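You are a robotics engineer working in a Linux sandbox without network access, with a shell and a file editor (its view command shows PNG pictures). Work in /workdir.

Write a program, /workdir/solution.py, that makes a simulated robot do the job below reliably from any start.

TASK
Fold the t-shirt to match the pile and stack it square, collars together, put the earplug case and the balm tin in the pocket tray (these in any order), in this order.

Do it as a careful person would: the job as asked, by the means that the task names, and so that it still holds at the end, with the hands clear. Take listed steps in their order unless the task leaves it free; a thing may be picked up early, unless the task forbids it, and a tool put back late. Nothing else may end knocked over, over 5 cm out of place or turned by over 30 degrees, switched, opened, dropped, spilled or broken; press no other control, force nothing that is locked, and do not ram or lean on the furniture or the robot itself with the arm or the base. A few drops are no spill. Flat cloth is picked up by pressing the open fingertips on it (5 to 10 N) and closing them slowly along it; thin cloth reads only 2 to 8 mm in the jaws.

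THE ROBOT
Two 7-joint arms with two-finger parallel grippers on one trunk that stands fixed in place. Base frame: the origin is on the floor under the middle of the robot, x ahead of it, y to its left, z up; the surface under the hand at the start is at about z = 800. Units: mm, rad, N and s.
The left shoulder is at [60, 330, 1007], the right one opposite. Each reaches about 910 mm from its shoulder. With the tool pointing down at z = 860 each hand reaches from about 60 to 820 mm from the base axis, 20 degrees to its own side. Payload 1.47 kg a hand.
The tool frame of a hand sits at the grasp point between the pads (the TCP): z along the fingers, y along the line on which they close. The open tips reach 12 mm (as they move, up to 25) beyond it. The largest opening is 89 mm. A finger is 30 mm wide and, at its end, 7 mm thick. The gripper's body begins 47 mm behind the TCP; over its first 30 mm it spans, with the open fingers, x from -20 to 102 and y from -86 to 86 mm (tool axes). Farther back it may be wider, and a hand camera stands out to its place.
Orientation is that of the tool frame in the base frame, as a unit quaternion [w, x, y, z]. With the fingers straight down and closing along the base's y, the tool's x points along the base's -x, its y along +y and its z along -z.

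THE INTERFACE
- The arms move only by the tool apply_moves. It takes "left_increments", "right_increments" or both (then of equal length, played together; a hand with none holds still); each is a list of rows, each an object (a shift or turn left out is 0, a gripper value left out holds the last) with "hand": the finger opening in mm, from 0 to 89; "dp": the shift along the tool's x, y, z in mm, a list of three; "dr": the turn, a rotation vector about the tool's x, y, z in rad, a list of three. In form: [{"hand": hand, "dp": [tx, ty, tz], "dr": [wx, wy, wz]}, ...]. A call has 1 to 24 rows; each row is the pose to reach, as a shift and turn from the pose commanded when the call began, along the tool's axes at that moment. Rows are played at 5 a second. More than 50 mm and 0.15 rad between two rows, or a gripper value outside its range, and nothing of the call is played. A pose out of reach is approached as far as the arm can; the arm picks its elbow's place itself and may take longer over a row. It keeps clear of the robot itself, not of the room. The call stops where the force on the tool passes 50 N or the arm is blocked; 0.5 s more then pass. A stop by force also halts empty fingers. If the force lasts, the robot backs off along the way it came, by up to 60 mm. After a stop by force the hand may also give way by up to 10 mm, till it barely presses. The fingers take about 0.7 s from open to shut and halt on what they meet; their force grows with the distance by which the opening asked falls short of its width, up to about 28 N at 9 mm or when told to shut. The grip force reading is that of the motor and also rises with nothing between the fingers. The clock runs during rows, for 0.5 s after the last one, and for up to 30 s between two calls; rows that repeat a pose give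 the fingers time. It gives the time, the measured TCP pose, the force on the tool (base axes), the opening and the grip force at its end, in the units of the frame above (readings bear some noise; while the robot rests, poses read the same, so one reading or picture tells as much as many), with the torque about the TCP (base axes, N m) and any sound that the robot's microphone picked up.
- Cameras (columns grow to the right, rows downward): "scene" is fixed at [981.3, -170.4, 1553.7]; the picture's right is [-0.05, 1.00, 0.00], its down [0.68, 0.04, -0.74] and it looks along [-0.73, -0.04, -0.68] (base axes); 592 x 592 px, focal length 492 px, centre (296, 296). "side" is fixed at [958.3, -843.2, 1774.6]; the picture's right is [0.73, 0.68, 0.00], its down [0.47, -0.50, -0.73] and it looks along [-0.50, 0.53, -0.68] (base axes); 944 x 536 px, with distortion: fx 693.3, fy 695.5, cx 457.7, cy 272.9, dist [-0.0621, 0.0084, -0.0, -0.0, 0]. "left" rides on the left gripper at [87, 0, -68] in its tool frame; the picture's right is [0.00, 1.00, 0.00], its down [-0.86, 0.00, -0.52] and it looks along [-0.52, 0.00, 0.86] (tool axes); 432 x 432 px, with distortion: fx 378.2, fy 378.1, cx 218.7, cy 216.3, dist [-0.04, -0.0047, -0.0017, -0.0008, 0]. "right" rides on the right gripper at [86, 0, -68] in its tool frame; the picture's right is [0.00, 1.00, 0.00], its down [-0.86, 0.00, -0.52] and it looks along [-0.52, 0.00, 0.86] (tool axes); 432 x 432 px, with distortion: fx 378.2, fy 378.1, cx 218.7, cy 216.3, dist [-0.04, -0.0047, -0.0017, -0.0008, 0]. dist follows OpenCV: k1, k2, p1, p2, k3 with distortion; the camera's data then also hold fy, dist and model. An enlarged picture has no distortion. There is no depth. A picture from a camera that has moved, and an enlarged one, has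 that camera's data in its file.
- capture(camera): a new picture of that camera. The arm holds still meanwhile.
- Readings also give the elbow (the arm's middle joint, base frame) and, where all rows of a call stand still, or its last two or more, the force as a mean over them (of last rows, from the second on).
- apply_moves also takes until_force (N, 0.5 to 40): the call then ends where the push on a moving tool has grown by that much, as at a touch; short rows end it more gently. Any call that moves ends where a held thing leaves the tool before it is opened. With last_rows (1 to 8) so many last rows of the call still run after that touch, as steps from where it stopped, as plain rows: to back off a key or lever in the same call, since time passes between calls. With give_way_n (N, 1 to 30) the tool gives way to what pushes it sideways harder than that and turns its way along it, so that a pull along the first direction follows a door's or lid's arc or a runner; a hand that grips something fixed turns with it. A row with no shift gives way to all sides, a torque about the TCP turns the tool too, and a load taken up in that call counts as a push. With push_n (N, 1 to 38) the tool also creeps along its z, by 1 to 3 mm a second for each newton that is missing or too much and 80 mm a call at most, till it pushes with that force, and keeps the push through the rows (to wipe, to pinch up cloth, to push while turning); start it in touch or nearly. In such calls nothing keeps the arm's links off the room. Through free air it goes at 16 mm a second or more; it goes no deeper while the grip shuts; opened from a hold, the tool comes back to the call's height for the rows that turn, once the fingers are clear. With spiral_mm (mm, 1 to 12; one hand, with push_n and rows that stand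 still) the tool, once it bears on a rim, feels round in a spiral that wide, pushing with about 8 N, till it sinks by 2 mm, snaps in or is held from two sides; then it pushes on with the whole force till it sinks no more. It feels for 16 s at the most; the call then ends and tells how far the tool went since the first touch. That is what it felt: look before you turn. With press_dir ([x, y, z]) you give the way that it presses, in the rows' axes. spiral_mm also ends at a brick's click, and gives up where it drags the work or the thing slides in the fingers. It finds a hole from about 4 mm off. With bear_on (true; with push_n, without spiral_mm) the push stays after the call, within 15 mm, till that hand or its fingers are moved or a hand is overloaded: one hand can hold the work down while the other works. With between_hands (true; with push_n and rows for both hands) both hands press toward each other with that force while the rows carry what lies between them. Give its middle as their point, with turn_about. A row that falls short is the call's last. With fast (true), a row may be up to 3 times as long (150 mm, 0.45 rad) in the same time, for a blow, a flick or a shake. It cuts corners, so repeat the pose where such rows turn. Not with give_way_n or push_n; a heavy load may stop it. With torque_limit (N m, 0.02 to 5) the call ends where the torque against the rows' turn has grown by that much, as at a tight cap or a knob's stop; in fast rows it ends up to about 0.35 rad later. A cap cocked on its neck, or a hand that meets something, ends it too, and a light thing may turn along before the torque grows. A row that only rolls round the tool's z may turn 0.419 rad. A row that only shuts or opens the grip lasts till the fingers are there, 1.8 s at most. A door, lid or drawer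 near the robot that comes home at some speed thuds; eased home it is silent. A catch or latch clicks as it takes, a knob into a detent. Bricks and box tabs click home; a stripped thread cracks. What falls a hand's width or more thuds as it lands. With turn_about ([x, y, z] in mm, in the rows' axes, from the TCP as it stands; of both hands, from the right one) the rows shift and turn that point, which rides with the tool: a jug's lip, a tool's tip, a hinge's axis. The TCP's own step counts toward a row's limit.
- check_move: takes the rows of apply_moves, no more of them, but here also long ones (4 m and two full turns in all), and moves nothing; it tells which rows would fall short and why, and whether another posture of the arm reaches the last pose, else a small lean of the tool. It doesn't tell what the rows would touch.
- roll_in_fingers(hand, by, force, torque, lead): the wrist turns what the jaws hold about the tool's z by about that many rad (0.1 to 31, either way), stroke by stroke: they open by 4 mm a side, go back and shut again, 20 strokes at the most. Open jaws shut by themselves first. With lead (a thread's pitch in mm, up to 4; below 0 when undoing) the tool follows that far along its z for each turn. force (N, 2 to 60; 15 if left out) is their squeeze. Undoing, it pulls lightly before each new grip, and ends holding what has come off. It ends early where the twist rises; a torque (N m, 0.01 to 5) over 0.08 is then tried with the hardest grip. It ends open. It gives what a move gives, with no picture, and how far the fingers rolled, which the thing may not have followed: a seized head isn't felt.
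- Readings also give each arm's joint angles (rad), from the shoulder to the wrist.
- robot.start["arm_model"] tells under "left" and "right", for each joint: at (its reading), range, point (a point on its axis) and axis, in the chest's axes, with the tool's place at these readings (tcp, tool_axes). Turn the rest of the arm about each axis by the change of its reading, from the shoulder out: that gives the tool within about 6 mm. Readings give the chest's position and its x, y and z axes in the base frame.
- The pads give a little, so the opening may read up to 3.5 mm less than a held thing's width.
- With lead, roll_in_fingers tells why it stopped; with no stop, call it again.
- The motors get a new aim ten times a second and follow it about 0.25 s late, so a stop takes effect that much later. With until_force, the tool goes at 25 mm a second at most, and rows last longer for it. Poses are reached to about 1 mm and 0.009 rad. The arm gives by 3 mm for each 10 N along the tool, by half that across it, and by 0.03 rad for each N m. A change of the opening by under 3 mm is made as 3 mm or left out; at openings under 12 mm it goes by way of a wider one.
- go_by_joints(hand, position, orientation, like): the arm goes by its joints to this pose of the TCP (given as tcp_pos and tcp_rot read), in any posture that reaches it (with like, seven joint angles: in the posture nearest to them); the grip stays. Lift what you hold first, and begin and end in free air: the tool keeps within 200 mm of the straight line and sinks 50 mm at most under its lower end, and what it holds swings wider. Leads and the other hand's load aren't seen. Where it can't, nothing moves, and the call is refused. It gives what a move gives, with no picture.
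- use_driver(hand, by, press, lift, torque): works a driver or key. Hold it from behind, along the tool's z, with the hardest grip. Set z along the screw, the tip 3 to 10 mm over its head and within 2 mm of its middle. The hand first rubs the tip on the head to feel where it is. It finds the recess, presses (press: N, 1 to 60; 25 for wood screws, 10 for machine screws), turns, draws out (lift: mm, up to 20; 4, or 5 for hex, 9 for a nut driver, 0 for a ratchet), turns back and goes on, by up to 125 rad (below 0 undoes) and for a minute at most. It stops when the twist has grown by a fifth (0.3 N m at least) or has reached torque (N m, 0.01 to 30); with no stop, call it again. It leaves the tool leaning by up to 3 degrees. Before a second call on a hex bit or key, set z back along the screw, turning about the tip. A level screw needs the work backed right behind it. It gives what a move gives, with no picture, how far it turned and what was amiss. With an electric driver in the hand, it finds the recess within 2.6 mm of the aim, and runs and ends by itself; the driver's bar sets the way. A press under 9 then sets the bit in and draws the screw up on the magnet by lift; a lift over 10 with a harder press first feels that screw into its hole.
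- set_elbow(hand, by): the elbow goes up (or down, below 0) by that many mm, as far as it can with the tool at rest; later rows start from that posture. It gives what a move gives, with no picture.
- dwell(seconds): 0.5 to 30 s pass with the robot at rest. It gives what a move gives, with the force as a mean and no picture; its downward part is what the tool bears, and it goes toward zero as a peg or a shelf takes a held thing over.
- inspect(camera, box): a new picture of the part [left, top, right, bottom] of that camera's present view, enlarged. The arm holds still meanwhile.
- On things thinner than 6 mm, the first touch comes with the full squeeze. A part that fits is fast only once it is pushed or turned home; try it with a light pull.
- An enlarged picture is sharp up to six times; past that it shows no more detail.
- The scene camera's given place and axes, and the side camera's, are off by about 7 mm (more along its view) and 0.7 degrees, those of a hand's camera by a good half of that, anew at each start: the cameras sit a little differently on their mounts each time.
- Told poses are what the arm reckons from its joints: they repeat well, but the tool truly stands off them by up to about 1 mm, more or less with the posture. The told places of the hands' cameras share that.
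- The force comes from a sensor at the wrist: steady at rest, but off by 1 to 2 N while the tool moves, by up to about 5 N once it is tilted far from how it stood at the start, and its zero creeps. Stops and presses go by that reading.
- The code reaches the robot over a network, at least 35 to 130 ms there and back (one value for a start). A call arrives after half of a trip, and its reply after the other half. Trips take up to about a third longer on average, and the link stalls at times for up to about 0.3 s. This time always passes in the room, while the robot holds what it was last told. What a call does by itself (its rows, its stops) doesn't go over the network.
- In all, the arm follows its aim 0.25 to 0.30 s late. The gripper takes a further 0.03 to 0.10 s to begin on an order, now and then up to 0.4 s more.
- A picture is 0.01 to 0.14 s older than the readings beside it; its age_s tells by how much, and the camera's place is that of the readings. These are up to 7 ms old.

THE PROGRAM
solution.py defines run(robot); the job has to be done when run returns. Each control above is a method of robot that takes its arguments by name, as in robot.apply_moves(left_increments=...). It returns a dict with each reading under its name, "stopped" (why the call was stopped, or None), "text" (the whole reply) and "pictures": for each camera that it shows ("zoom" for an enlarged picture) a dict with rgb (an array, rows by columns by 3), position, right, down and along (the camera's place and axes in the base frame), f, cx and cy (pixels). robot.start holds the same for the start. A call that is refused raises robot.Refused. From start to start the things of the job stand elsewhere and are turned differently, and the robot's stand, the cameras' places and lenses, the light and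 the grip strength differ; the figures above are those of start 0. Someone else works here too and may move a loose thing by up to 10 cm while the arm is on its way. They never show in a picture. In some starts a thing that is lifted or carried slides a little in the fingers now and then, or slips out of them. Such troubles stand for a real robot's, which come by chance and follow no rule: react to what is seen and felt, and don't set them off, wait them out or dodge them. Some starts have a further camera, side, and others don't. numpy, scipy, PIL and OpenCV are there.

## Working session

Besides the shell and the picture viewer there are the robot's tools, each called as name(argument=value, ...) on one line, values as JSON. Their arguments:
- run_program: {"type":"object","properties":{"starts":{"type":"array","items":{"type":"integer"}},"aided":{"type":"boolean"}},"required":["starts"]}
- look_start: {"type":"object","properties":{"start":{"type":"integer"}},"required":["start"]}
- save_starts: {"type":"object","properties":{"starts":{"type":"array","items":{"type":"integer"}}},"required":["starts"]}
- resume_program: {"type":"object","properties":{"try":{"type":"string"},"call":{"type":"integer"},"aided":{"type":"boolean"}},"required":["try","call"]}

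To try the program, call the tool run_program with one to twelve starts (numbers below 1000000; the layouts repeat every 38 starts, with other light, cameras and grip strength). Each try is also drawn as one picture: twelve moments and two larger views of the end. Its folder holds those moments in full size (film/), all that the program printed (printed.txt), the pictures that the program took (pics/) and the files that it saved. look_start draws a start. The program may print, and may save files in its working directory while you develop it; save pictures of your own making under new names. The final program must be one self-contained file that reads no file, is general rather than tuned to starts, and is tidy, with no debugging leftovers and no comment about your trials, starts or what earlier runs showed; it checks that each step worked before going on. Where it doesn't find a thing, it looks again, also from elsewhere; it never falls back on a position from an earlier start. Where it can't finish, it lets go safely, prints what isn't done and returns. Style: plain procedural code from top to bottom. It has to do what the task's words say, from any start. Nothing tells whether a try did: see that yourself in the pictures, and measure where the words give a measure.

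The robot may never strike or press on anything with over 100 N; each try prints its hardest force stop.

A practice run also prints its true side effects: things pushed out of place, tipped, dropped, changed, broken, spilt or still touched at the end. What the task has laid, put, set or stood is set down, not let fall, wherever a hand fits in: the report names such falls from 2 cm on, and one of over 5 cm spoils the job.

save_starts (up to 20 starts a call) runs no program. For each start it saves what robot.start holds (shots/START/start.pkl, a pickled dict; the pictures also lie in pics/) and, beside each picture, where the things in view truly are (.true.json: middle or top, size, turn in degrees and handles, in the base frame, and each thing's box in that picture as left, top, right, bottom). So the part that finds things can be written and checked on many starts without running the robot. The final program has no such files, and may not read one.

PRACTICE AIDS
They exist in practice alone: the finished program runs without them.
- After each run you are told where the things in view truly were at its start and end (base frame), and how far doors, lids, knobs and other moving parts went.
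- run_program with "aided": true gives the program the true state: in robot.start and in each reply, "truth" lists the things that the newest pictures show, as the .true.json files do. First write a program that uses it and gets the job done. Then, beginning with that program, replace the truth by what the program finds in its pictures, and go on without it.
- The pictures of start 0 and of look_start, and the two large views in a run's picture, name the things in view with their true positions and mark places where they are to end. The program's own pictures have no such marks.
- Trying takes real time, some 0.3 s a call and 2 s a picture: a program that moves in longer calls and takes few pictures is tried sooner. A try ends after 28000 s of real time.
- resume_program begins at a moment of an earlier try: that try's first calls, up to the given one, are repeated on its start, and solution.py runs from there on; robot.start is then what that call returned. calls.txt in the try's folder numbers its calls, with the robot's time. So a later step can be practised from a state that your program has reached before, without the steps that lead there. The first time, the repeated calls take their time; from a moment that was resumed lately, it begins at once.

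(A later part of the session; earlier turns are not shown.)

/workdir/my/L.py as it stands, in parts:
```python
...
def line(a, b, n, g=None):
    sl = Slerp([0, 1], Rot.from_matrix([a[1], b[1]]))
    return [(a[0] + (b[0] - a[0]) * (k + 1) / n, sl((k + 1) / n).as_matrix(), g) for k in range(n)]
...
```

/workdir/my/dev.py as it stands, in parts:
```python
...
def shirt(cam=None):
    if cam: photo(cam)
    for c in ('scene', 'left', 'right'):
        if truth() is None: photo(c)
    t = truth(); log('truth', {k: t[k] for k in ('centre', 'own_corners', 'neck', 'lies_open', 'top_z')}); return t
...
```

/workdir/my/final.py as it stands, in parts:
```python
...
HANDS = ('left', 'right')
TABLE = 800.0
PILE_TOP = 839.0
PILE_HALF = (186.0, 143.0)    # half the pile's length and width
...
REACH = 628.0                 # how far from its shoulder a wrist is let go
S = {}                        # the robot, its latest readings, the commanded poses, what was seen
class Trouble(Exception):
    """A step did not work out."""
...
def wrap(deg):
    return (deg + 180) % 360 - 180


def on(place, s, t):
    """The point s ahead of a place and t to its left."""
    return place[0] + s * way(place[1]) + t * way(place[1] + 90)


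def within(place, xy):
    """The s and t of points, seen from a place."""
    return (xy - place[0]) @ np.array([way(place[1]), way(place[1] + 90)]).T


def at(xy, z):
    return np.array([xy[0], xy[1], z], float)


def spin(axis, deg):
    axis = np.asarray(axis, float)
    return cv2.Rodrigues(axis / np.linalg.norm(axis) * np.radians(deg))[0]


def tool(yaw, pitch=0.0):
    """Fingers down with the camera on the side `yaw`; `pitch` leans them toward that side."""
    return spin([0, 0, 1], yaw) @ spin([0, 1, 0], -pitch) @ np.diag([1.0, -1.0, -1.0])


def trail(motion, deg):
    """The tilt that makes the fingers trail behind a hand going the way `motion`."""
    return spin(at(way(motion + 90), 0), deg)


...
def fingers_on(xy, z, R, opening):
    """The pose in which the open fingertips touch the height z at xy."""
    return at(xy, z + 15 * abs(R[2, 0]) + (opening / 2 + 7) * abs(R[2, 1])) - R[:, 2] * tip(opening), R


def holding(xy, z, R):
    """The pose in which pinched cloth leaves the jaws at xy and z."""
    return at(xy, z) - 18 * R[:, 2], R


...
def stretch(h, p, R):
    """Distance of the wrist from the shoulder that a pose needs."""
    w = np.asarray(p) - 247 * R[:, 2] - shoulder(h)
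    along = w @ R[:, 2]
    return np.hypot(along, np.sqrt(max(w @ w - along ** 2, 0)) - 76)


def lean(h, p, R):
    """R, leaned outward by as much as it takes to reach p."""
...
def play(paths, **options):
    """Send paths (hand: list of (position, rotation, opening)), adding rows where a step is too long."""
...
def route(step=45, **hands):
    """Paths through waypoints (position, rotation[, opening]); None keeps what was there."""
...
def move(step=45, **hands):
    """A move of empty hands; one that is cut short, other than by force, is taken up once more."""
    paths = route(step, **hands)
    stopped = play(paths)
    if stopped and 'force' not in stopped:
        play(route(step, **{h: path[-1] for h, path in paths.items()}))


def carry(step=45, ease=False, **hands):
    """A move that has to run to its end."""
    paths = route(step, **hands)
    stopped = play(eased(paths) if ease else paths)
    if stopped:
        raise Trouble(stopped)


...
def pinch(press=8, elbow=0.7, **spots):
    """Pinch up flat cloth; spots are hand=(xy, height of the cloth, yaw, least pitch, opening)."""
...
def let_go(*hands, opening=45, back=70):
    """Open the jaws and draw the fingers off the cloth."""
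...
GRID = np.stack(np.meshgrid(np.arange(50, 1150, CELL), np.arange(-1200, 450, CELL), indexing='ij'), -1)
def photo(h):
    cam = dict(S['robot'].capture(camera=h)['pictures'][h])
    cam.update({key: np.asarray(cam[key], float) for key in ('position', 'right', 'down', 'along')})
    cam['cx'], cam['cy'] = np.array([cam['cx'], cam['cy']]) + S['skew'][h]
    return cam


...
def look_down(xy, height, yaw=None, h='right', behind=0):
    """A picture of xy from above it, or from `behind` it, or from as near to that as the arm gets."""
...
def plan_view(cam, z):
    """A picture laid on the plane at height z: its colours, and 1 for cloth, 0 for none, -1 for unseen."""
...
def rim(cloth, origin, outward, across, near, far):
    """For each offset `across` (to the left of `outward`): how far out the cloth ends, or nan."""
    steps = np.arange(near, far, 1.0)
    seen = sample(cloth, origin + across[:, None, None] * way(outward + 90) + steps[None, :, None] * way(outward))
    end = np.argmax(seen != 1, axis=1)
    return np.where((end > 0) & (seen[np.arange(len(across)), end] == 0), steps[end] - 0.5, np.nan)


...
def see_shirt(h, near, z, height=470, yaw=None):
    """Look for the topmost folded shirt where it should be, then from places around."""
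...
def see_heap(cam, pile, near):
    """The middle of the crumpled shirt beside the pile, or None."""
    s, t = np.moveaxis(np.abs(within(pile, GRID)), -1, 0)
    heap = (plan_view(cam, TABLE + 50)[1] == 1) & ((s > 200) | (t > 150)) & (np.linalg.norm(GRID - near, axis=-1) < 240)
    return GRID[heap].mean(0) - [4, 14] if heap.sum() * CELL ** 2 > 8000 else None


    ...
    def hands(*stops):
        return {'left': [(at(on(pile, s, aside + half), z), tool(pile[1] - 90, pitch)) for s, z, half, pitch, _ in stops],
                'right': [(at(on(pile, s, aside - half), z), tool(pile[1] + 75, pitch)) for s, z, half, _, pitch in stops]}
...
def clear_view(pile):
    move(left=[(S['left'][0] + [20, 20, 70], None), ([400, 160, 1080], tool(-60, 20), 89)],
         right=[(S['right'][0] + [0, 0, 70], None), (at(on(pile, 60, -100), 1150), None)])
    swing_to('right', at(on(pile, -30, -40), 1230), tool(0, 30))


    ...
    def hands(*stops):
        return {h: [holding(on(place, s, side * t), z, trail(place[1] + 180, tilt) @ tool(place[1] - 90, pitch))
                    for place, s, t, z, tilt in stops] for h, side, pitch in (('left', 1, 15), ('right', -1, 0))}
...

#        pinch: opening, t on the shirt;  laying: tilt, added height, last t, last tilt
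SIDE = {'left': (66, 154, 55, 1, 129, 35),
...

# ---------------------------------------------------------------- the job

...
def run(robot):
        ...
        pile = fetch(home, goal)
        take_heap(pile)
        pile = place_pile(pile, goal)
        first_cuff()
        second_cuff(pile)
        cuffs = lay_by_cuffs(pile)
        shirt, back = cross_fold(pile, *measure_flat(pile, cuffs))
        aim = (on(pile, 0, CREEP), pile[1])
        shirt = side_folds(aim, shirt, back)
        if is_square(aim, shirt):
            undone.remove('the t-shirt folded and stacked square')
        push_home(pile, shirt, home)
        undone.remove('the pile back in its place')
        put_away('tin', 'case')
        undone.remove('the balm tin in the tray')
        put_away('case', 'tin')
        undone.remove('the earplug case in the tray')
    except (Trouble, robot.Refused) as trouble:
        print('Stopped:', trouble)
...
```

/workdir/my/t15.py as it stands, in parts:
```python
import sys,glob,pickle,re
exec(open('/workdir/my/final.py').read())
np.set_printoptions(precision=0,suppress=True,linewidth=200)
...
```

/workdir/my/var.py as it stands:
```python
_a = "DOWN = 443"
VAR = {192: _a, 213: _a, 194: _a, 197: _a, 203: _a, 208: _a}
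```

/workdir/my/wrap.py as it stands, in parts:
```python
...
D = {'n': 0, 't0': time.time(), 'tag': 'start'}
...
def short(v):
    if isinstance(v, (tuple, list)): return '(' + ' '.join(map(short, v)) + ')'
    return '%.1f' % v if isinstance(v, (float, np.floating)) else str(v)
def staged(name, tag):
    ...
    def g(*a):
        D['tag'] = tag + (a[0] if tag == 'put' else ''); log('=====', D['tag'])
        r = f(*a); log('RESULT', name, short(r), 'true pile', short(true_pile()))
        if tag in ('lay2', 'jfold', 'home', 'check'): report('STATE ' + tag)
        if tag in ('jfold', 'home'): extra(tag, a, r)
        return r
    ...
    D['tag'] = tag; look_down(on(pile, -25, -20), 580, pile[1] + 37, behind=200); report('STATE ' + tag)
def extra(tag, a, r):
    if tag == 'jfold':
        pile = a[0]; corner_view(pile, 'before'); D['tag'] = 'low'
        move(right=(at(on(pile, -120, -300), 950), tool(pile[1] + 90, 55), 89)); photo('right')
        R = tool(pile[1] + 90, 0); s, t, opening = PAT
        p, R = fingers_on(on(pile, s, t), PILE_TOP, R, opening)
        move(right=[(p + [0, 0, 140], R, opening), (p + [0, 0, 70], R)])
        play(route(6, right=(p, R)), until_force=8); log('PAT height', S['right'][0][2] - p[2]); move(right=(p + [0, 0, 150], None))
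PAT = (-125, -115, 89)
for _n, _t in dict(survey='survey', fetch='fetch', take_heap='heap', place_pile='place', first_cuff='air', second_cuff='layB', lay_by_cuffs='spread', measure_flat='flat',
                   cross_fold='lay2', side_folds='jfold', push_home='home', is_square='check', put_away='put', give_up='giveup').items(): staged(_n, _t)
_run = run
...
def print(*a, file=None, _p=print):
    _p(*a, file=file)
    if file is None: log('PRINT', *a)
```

```bash
cd /workdir; cp my/final.py my/final_022.py; python3 - <<'E'
src=open('my/final.py').read()
a=src.index("#        pinch: opening, t on the shirt;")
b=src.index("# ---------------------------------------------------------------- the job")
new='''# The hands' ways in the side folds, up, down to the right, and back. Each stop is a t on the pile
# (None: over the pinch), a height above the pile, and a tilt about the fold line.
STROKES = {
    'left': ([(None, 70, 25), (None, 304, 55), (105, 434, 55), (105, 539, 55)],
             [(0, 434, 55), (-95, 339, 55), (-172, 287, 55)],
             [(-119, 259, 55), (-32, 168, 44), (71, 72, 40), (126, 25, 35)]),
    'right': ([(None, 70, 0), (None, 296, -20), (105, 426, -40), (105, 531, -40)],
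              [(0, 426, -40), (-95, 331, -40), (-172, 279, -40)],
              [(-119, 251, -40), (-32, 168, -20), (56, 72, 0), (111, 25, 4)])}


def side_folds(pile, shirt, back):
    """Fold both sides under in one go; `back` is where the cross fold lies along the shirt.

    Both layers are pinched at the two ends of the left fold line and lifted till the shirt hangs free.
    Going down to the right, the hands lay its right side on the pile. Coming back, they lay the middle
    over that, and the left side, which hangs under the fingers, is tucked in.
    """
    along = {'left': back + 24, 'right': min(444 + 2 * back, back + 279)}
    spots = {'left': on(shirt, along['left'], 154), 'right': on(shirt, along['right'], 128)}
    pinch(9, 0.9, left=(spots['left'], PILE_TOP + 5, shirt[1], 8, 66),
          right=(spots['right'], PILE_TOP + 5, shirt[1], 0, 80))
    upright = {h: spin([0, 0, 1], pile[1] - shirt[1]) @ S[h][1] for h in HANDS}
    s = {h: along[h] - back / 2 - 80 + taut for h, taut in zip(HANDS, (-1, 1))}

    def tilted(h, t, height, tilt):
        return holding(on(pile, s[h], t), PILE_TOP + height, trail(pile[1] + 90, tilt) @ upright[h])

    def pose(h, t, height, tilt):
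        """To get there the hand first tilts more, which doesn't twist the cloth, then leans, then stops short."""
        t = within(pile, spots[h])[1] if t is None else t
        tilts = range(tilt, 92) if h == 'left' else range(-85, tilt + 1)
        best = min(tilts, key=lambda a: abs(a - tilt) + 4 * max(stretch(h, *tilted(h, t, height, a)) - REACH + 3, 0))
        p, R = holding(on(pile, s[h], t), PILE_TOP + height, lean(h, *tilted(h, t, height, best)))
        return pose(h, t + 3, height, tilt) if t < -90 and stretch(h, p, R) > REACH else (p, R)

    lift, lay, fold = ({h: [pose(h, *stop) for stop in STROKES[h][k]] for h in HANDS} for k in range(3))
    carry(32, True, **lift)
    if not all(map(has_cloth, HANDS)):
        raise Trouble('the shirt has left the fingers')
    carry(30, True, **lay)
    carry(30, True, **fold)
    let_go('left', 'right', opening=35)
    clear_view(pile)
    return see_shirt('right', pile[0], PILE_TOP + 14, 480, 0)


def pat(pile):
    """Press down the near right corner, where the folded layers tend to stand up."""
    p, R = fingers_on(on(pile, -125, -115), PILE_TOP, tool(pile[1] + 90), 89)
    move(right=[(p + [0, 0, 170], R, 89), (p + [0, 0, 70], R)])
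    play(route(6, right=(p, R)), until_force=8)
    move(right=(p + [0, 0, 150], None))


def is_square(pile, shirt):
    """Whether the shirt lies centred on the pile with nothing of it standing out.

    More is let pass on the right, where the pile's lowest shirt trails until it is pushed back.
    """
    cloth = plan_view(look_down(on(pile, -25, -20), 580, pile[1] + 37, behind=200), PILE_TOP + 12)[1]
    length, width = PILE_HALF
    sides = ((0, width, length + 15), (90, length, width + 15), (180, width, length + 22), (-90, length, width + 45))
    for side, half, most in sides:
        if np.any(rim(cloth, pile[0], pile[1] + side, np.arange(-half, half, 5), 80, 300) > most):
            return False
    return np.linalg.norm(shirt[0] - on(pile, 8, 0)) < 25 and abs(shirt[1] - pile[1]) < 10


'''
src=src[:a]+new+src[b:]
src=src.replace("""        shirt = side_folds(aim, shirt, back)
""","""        shirt = side_folds(aim, shirt, back)
        pat(aim)
""")
open('my/final.py','w').write(src)
w=open('my/wrap.py').read()
a=w.index("def extra(tag"); b=w.index("for _n, _t in")
w=w[:a]+"""def extra(tag, a, r):
    if tag == 'pat':
        pile = a[0]; D['tag'] = 'low'
        move(right=(at(on(pile, -120, -300), 950), tool(pile[1] + 90, 55), 89)); photo('right'); move(right=(at(on(pile, -120, -250), 1050), None))
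"""+w[b:]
w=w.replace("if tag in ('jfold', 'home'): extra","if tag in ('pat', 'home'): extra").replace("push_home='home',","push_home='home', pat='pat',")
open('my/wrap.py','w').write(w)
open('my/var.py','w').write("VAR = {}\n")
E
awk 'length>120{print FILENAME": "FNR": "length}' my/final.py; cat my/mock2.py | head -80; cat my/stubs2.py
```

```text
my/final.py: 776: 123
my/final.py: 850: 122
my/final.py: 851: 123
my/final.py: 918: 122
import warnings; warnings.simplefilter('ignore')
import sys, os, pickle, numpy as np, cv2, shutil
from scipy.spatial.transform import Rotation
DRILLS = {0:(737,-40),1:(737,-90),2:(687,-40),3:(787,10),4:(787,-40),5:(787,10),6:(737,-140),7:(787,-90),8:(837,-190),9:(837,-40),10:(737,-190),11:(787,-190),12:(687,-40),13:(837,-190),14:(737,10),15:(837,-40),16:(787,-40),17:(737,-90),18:(787,-190),19:(787,-190),20:(737,-90),21:(737,-40),22:(837,-190),23:(687,-40),24:(787,-140),25:(787,-140),26:(787,-40),27:(687,10),28:(787,-140),29:(737,-140),30:(837,-90),31:(687,-40),32:(737,-140),33:(787,-40),34:(737,-140),35:(787,-40),36:(787,-140),37:(787,-190)}
os.environ['MOCK']='1'
src=open(sys.argv[1]).read()
F={}; exec(open('/workdir/my/arm.py').read(),F)
X=np.array([75,75,72,56,40,53,46,45,51,27,73,52,37,20,16,-23,30.])
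def one(k):
    G={}; d=f'/tmp/mock/m_start{k}'; shutil.rmtree(d,ignore_errors=True); os.makedirs(d); os.chdir(d); exec(src,G)
    st=pickle.load(open(f'/workdir/shots/{k%38}/start.pkl','rb')); S=G['S']; way=G['way']; F['load_arms'](st)
    o=np.array(DRILLS[k%38])-[480.,0]
    ik=F['ik']
    class R:
        class Refused(Exception): pass
        def __init__(s):
            s.start=st; s.t=0; s.pose={}; s.gap={'left':89,'right':89}; s.q={}; s.worst={}; s.floor=806
            for h in ('left','right'):
                q=st[h+'_tcp_rot']; s.pose[h]=(np.array(st[h+'_tcp_pos']),Rotation.from_quat([*q[1:],q[0]]).as_matrix()); s.q[h]=np.array(st[h+'_joint angles'])
        def reply(s,stop=None):
            r={'time':s.t,'stopped':stop,'text':''}
            for h,(p,Rm) in s.pose.items():
                q=Rotation.from_matrix(Rm).as_quat(); low=(p+Rm[:,2]*G['tip'](s.gap[h]))[2]-15*abs(Rm[2,0])
                floor=802 if G['D'].get('tag')=='home' else 846 if G['D'].get('tag','')[:4] in ('tuck','jfol') or (h=='left' and G['D'].get('tag')=='lay2') else 806
                r.update({h+'_tcp_pos':p.tolist(),h+'_tcp_rot':[q[3],*q[:3]],h+'_force':[0,0,max(0,floor-low)*3],h+'_finger_gap':max(s.gap[h],4),h+'_grip_force':0,h+'_joint angles':s.q[h].tolist()})
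            return r
        def warn(s,key,v,msg):
            key=(G['D'].get('tag'),key)
            if key not in s.worst or v>s.worst[key][0]: s.worst[key]=(v,msg)
        def check(s):
            fr={h:F['frames'](h,s.q[h]) for h in s.q}; H={}
            for h,(p,Rm) in s.pose.items():
                x=G['stretch'](h,p,Rm)
                if x>640: s.warn('reach '+h,x,'%.0f at %s'%(x,p.round()))
                er=np.linalg.norm(fr[h]['T']-p)
                if er>9: s.warn('err '+h,er,'%.0f at %s'%(er,p.round()))
                lim=F['S']['arm'][h]['limits']; m=np.minimum(s.q[h]-lim[:,0],lim[:,1]-s.q[h])
                if m.min()<0.05: s.warn('limit '+h,-m.min(),'j%d %.2f at %s'%(m.argmin()+1,s.q[h][m.argmin()],p.round()))
                w=45+s.gap[h]/2; loc=[[a,b,c] for a in (-20,20) for b in (-w,0,w) for c in (-47,-77,-110)]+[[a,b,c] for a in (50,102) for b in (-25,25) for c in (-55,-85,-115)]+[[a,b,c] for a in (-45,45) for b in (-45,45) for c in (-160,-210,-260)]+[[0,0,0],[0,0,20]]
                P=p+np.array(loc)@Rm.T; H[h]=P
                u=P[:,0]-o[0]; v=P[:,1]-o[1]; rad=np.where(u<480,4,35)
                dd=np.hypot(np.hypot(v,P[:,2]-1007)-rad,np.maximum(430-u,0)); dd=np.minimum(dd,np.sqrt(np.maximum(545-u,0)**2+np.maximum(abs(v)-38,0)**2+np.maximum(P[:,2]-1000,0)**2))
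                if dd.min()<40: s.warn('drill '+h,-dd.min(),'%.0f at %s'%(dd.min(),p.round()))
                if P[:-2,2].min()<830: s.warn('table '+h,-P[:-2,2].min(),'%.0f at %s'%(P[:-2,2].min(),p.round()))
                C,r=F['caps'](fr[h],X); low=(C[3:7,:,2].min(1)-r[3:7]).min()
                if low<860: s.warn('link low '+h,-low,'%.0f at %s'%(low,p.round()))
                own=F['clear'](fr[h],fr[h],X)[6:,:2].min()
                if own<25: s.warn('own base '+h,-own,'%.0f at %s'%(own,p.round()))
            D=F['clear'](fr['left'],fr['right'],X); i,j=np.unravel_index(D.argmin(),D.shape)
            if D.min()<35: s.warn('arms',-D.min(),'%.0f %s-%s at %s %s q %s'%(D.min(),F['NAMES'][i],F['NAMES'][j],s.pose['left'][0].round(),s.pose['right'][0].round(),s.q['right'].round(1).tolist()))
            hh=np.linalg.norm(H['left'][:,None]-H['right'][None],axis=-1).min()
            if hh<50: s.warn('hands',-hh,'%.0f at %s %s'%(hh,s.pose['left'][0].round(),s.pose['right'][0].round()))
        def apply_moves(s,**kw):
            base=dict(s.pose); n=0; stop=None
            for i in range(max(len(v) for k,v in kw.items() if k.endswith('increments'))):
                for h in ('left','right'):
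                    if h+'_increments' not in kw: continue
                    rows=kw[h+'_increments']; assert len(rows)<=24; r=rows[i]; p0,R0=base[h]
                    p=p0+R0@r['dp']; Rm=R0@Rotation.from_rotvec(r['dr']).as_matrix()
                    assert np.linalg.norm(p-s.pose[h][0])<=50 and G['angle_between'](Rm,s.pose[h][1])<=0.15
                    s.pose[h]=(p,Rm); s.gap[h]=r.get('hand',s.gap[h]); assert 0<=s.gap[h]<=89
                    s.q[h]=ik(h,s.q[h],p,Rm,4)
                s.t+=0.2; s.check()
                if 'until_force' in kw and G['D']['tag'] in ('spread','lay2') and np.linalg.norm(s.pose['left'][0]-s.pose['right'][0])>(708 if G['D']['tag']=='spread' else 414): stop='touch'; break
            s.t+=0.6; return s.reply(stop)
        def go_by_joints(s,hand,position,orientation,like=None):
            s.pose[hand]=(np.array(position),Rotation.from_quat([*orientation[1:],orientation[0]]).as_matrix()); s.q[hand]=ik(hand,np.array(like),*s.pose[hand],20); s.t+=3; s.check(); return s.reply()
        def dwell(s,seconds): s.t+=seconds; return s.reply()
        def capture(s,camera):
            cam=dict(st['pictures'][camera]); T={'name':'blue crew t-shirt','centre':[o[0]+200,o[1]-450,845],'neck':[0,0,0],'corners':[[0,0,0]],'lies_open':0,'top_z':943}
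            m=s.pose['right'][0]; T['own_corners']=[(m+[3,87,-385]).tolist()]*4
            if G['D'].get('tag')=='layB': T['own_corners']=[[m[0]+60,m[1],802]]*4
            if camera in s.pose:
                p,Rm=s.pose[camera]; cam.update(position=p+Rm@[87,0,-68],right=Rm@[0,1,0],down=Rm@[-.857,0,-.515],along=Rm@[-.515,0,.857])
                cam['rgb']=np.full((432,432,3),(170,140,110),np.uint8)
            return {'pictures':{camera:cam},'truth':[T],'stopped':None,'text':''}
    r=R(); G['DRILLS']=DRILLS
    exec(open('/workdir/my/stubs2.py').read(),G)
    try: G['run'](r)
    except SystemExit: pass
_rng = np.random.default_rng(start_no())
_o = np.array(DRILLS[start_no() % 38]) - [480., 0]
_home = (_o + [251 + _rng.uniform(-25, 25), -685 + _rng.uniform(-25, 25)], _rng.uniform(-14, 14))
if start_no() >= 38: _home = (_o + [[226, 276][start_no() // 38 % 2], -660], [14, -14][start_no() // 38 % 2])
_things = {'tray': (_o + [_rng.uniform(73, 123), _rng.uniform(100, 160)], -90 + _rng.uniform(-15, 15)), 'tin': (_o + [_rng.uniform(200, 254), _rng.uniform(17, 82)], 0.), 'case': (_o + [_rng.uniform(187, 253), _rng.uniform(115, 180)], -90 + _rng.uniform(-25, 25))}
_st = {}
def true_pile(): return None
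def find(name, cam): return _things[name]
def bench_corner(cam, tray): return _o + [0, 252]
_sd = set_down
def set_down(xy, R, floor):
    _sd(xy, R, floor); _things[D['tag'][3:]] = (xy, 0.); return True
_gap = gap
def gap(h): return {'puttin': 46, 'putcase': 43.0 + (0.5 if _st.get('w', 36) > 40 else -0.5)}.get(D['tag'], _gap(h))
def emblem(cam, z, near, radius=0):
    if 'g' not in _st and 'bench' in S: _st['g'] = work_place(_home)
    g = _st['g']
    if D['tag'] == 'survey': return _home
    if D['tag'] == 'fetch': return np.array([(g[0][0] + _home[0][0]) / 2, _o[1] - 340]), g[1] - 5
    if D['tag'] in ('place', 'jfold'): return g
    if D['tag'] == 'lay2': return on(g, 0, -66), g[1]
    return on(_st['exp'], 0, -CREEP), _st['exp'][1]
def plan_view(cams, z):
    c = np.zeros(GRID.shape[:2], np.int8)
    if D['tag'] == 'heap': c[np.linalg.norm(GRID - _o - [170, -140], axis=-1) < 100] = 1
    if D['tag'] == 'layB': c[np.linalg.norm(GRID - _st['g'][0] - [0, -250], axis=-1) < 70] = 1
    if D['tag'] == 'flat':
        s, t = np.moveaxis(within(_st['cuffs'], GRID), -1, 0); c[(s < 30) & (s > -600) & (abs(t) < 228)] = 1
    if D['tag'] == 'check':
        s, t = np.moveaxis(within(_st['g'], GRID), -1, 0); c[(abs(s) < 186) & (abs(t) < 143)] = 1
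    return None, c
_lbc = lay_by_cuffs
def lay_by_cuffs(pile):
    _st['cuffs'] = _lbc(pile); return _st['cuffs']
def hanging_corners(cam): return [project(cam, S['right'][0] + [-13, 65, -396])]
_gf = grasp_for
def grasp_for(name, seen):
    r = _gf(name, seen); _st['w'] = r[1]; return r
_sh = shove
def shove(pile, goal):
    _st['exp'] = _sh(pile, goal); log('PRINT shove', _st['exp'][0] - goal[0], '%.0f' % (_st['exp'][1] - goal[1])); return _st['exp']
```

```bash
cd /workdir; python3 - <<'E'
src=open('my/final.py').read()
def rep(a,b):
    global src
    assert src.count(a)==1,a
    src=src.replace(a,b)
rep("""    heap = (plan_view(cam, TABLE + 50)[1] == 1) & ((s > 200) | (t > 150)) & (np.linalg.norm(GRID - near, axis=-1) < 240)
""","""    beside = ((s > 200) | (t > 150)) & (np.linalg.norm(GRID - near, axis=-1) < 240)
    heap = beside & (plan_view(cam, TABLE + 50)[1] == 1)
""") if False else None
for i,l in enumerate(src.split('\n'),1):
    if len(l)>120: print(i,l)
E
```

```text
776             carry(ease=True, right=[(at(middle, 1050), None), (at(middle, 1290), tool(28)), ([430, -540, 1350], tool(28))])
850         return {'left': [(at(on(pile, s, aside + half), z), tool(pile[1] - 90, pitch)) for s, z, half, pitch, _ in stops],
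851                 'right': [(at(on(pile, s, aside - half), z), tool(pile[1] + 75, pitch)) for s, z, half, _, pitch in stops]}
918     carry(ease=True, **hands((line, 0, flat + 3, 920, 0), (line, 40, half - 4, 1120, 0), (spine, 330, half - 4, 1235, 0)))
```

```bash
cd /workdir; python3 - <<'E'
src=open('my/final.py').read()
def rep(a,b):
    global src
    assert src.count(a)==1,a
    src=src.replace(a,b)
rep("""            carry(ease=True, right=[(at(middle, 1050), None), (at(middle, 1290), tool(28)), ([430, -540, 1350], tool(28))])
""","""            carry(ease=True, right=[(at(middle, 1050), None), (at(middle, 1290), tool(28)), ([430, -540, 1350], None)])
""")
rep("""        return {'left': [(at(on(pile, s, aside + half), z), tool(pile[1] - 90, pitch)) for s, z, half, pitch, _ in stops],
                'right': [(at(on(pile, s, aside - half), z), tool(pile[1] + 75, pitch)) for s, z, half, _, pitch in stops]}
""","""        return {'left': [(at(on(pile, s, aside + half), z), tool(pile[1] - 90, pitch))
                         for s, z, half, pitch, _ in stops],
                'right': [(at(on(pile, s, aside - half), z), tool(pile[1] + 75, pitch))
                          for s, z, half, _, pitch in stops]}
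""") if False else None
rep("""        return {'left': [(at(on(pile, s, aside + half), z), tool(pile[1] - 90, pitch)) for s, z, half, pitch, _ in stops],
                'right': [(at(on(pile, s, aside - half), z), tool(pile[1] + 75, pitch)) for s, z, half, _, pitch in stops]}
""","""        return {h: [(at(on(pile, s, aside + side * half), z), tool(pile[1] + yaw, pitches[HANDS.index(h)]))
                    for s, z, half, *pitches in stops] for h, side, yaw in (('left', 1, -90), ('right', -1, 75))}
""")
rep("""    carry(ease=True, **hands((line, 0, flat + 3, 920, 0), (line, 40, half - 4, 1120, 0), (spine, 330, half - 4, 1235, 0)))
""","""    carry(ease=True, **hands((line, 0, flat + 3, 920, 0), (line, 40, half - 4, 1120, 0),
                             (spine, 330, half - 4, 1235, 0)))
""")
# keep the explicit orientation for the last waypoint of the lift
rep("""            carry(ease=True, right=[(at(middle, 1050), None), (at(middle, 1290), tool(28)), ([430, -540, 1350], None)])
""","""            carry(ease=True, right=[(at(middle, 1050), None), (at(middle, 1290), tool(28)),
                                    ([430, -540, 1350], tool(28))])
""")
open('my/final.py','w').write(src)
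E
awk 'length>120{print FILENAME": "FNR": "length}' my/final.py
cat my/final.py my/wrap.py my/var.py > /tmp/dev.py; time python3 my/mock2.py /tmp/dev.py 8 10 18 2 27 2>&1 | cut -c1-200 | head -70
```

```text
All done.
8 (837, -190) t=272 ['[5 212.8] PRINT shove [-36. 247.] -0', '[5 228.4] PRINT shove [ 0. -0.] 3', '[6 271.8] PRINT All done.']  
All done.
10 (737, -190) t=282 ['[5 224.4] PRINT shove [-15. 259.] -0', '[5 240.4] PRINT shove [0. 0.] -0', '[6 282.2] PRINT All done.'] 
   ('jfold', 'drill right') 40 at [ 599. -259.  907.]  
All done.
18 (787, -190) t=278 ['[5 221.4] PRINT shove [-25. 249.] 0', '[5 237.0] PRINT shove [0. 0.] 0', '[5 278.4] PRINT All done.'] 
   ('jfold', 'arms') 32 j7-fore2 at [ 340. -282.  920.] [ 580. -308.  914.] q [-0.7, 0.3, 0.8, 1.9, -0.3, 1.0, 0.2]  
All done.
2 (687, -40) t=271 ['[5 213.6] PRINT shove [ 38. 217.] -14', '[5 229.2] PRINT shove [0. 0.] 0', '[5 270.6] PRINT All done.'] 
   ('jfold', 'arms') 30 j7-fore2 at [ 349. -243.  920.] [ 589. -232.  914.] q [-0.5, 0.4, 0.8, 1.8, -0.3, 1.1, 0.2] 
   ('home', 'drill right') 26 at [ 543. -119.  907.]  
All done.
27 (687, 10) t=269 ['[5 213.4] PRINT shove [ 27. 199.] 0', '[5 228.6] PRINT shove [0. 0.] -0', '[6 269.0] PRINT All done.'] 
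   ('jfold', 'arms') 34 j7-fore2 at [ 349. -228.  920.] [ 589. -217.  914.] q [-0.5, 0.4, 0.8, 1.8, -0.3, 1.1, 0.3] 
   ('home', 'drill right') 34 at [578. -99. 817.]  
real	0m28.608s
user	0m28.453s
sys	0m0.222s
```

```bash
cd /workdir; cat my/final.py my/wrap.py my/var.py > solution.py
```

```text
(no output)
```

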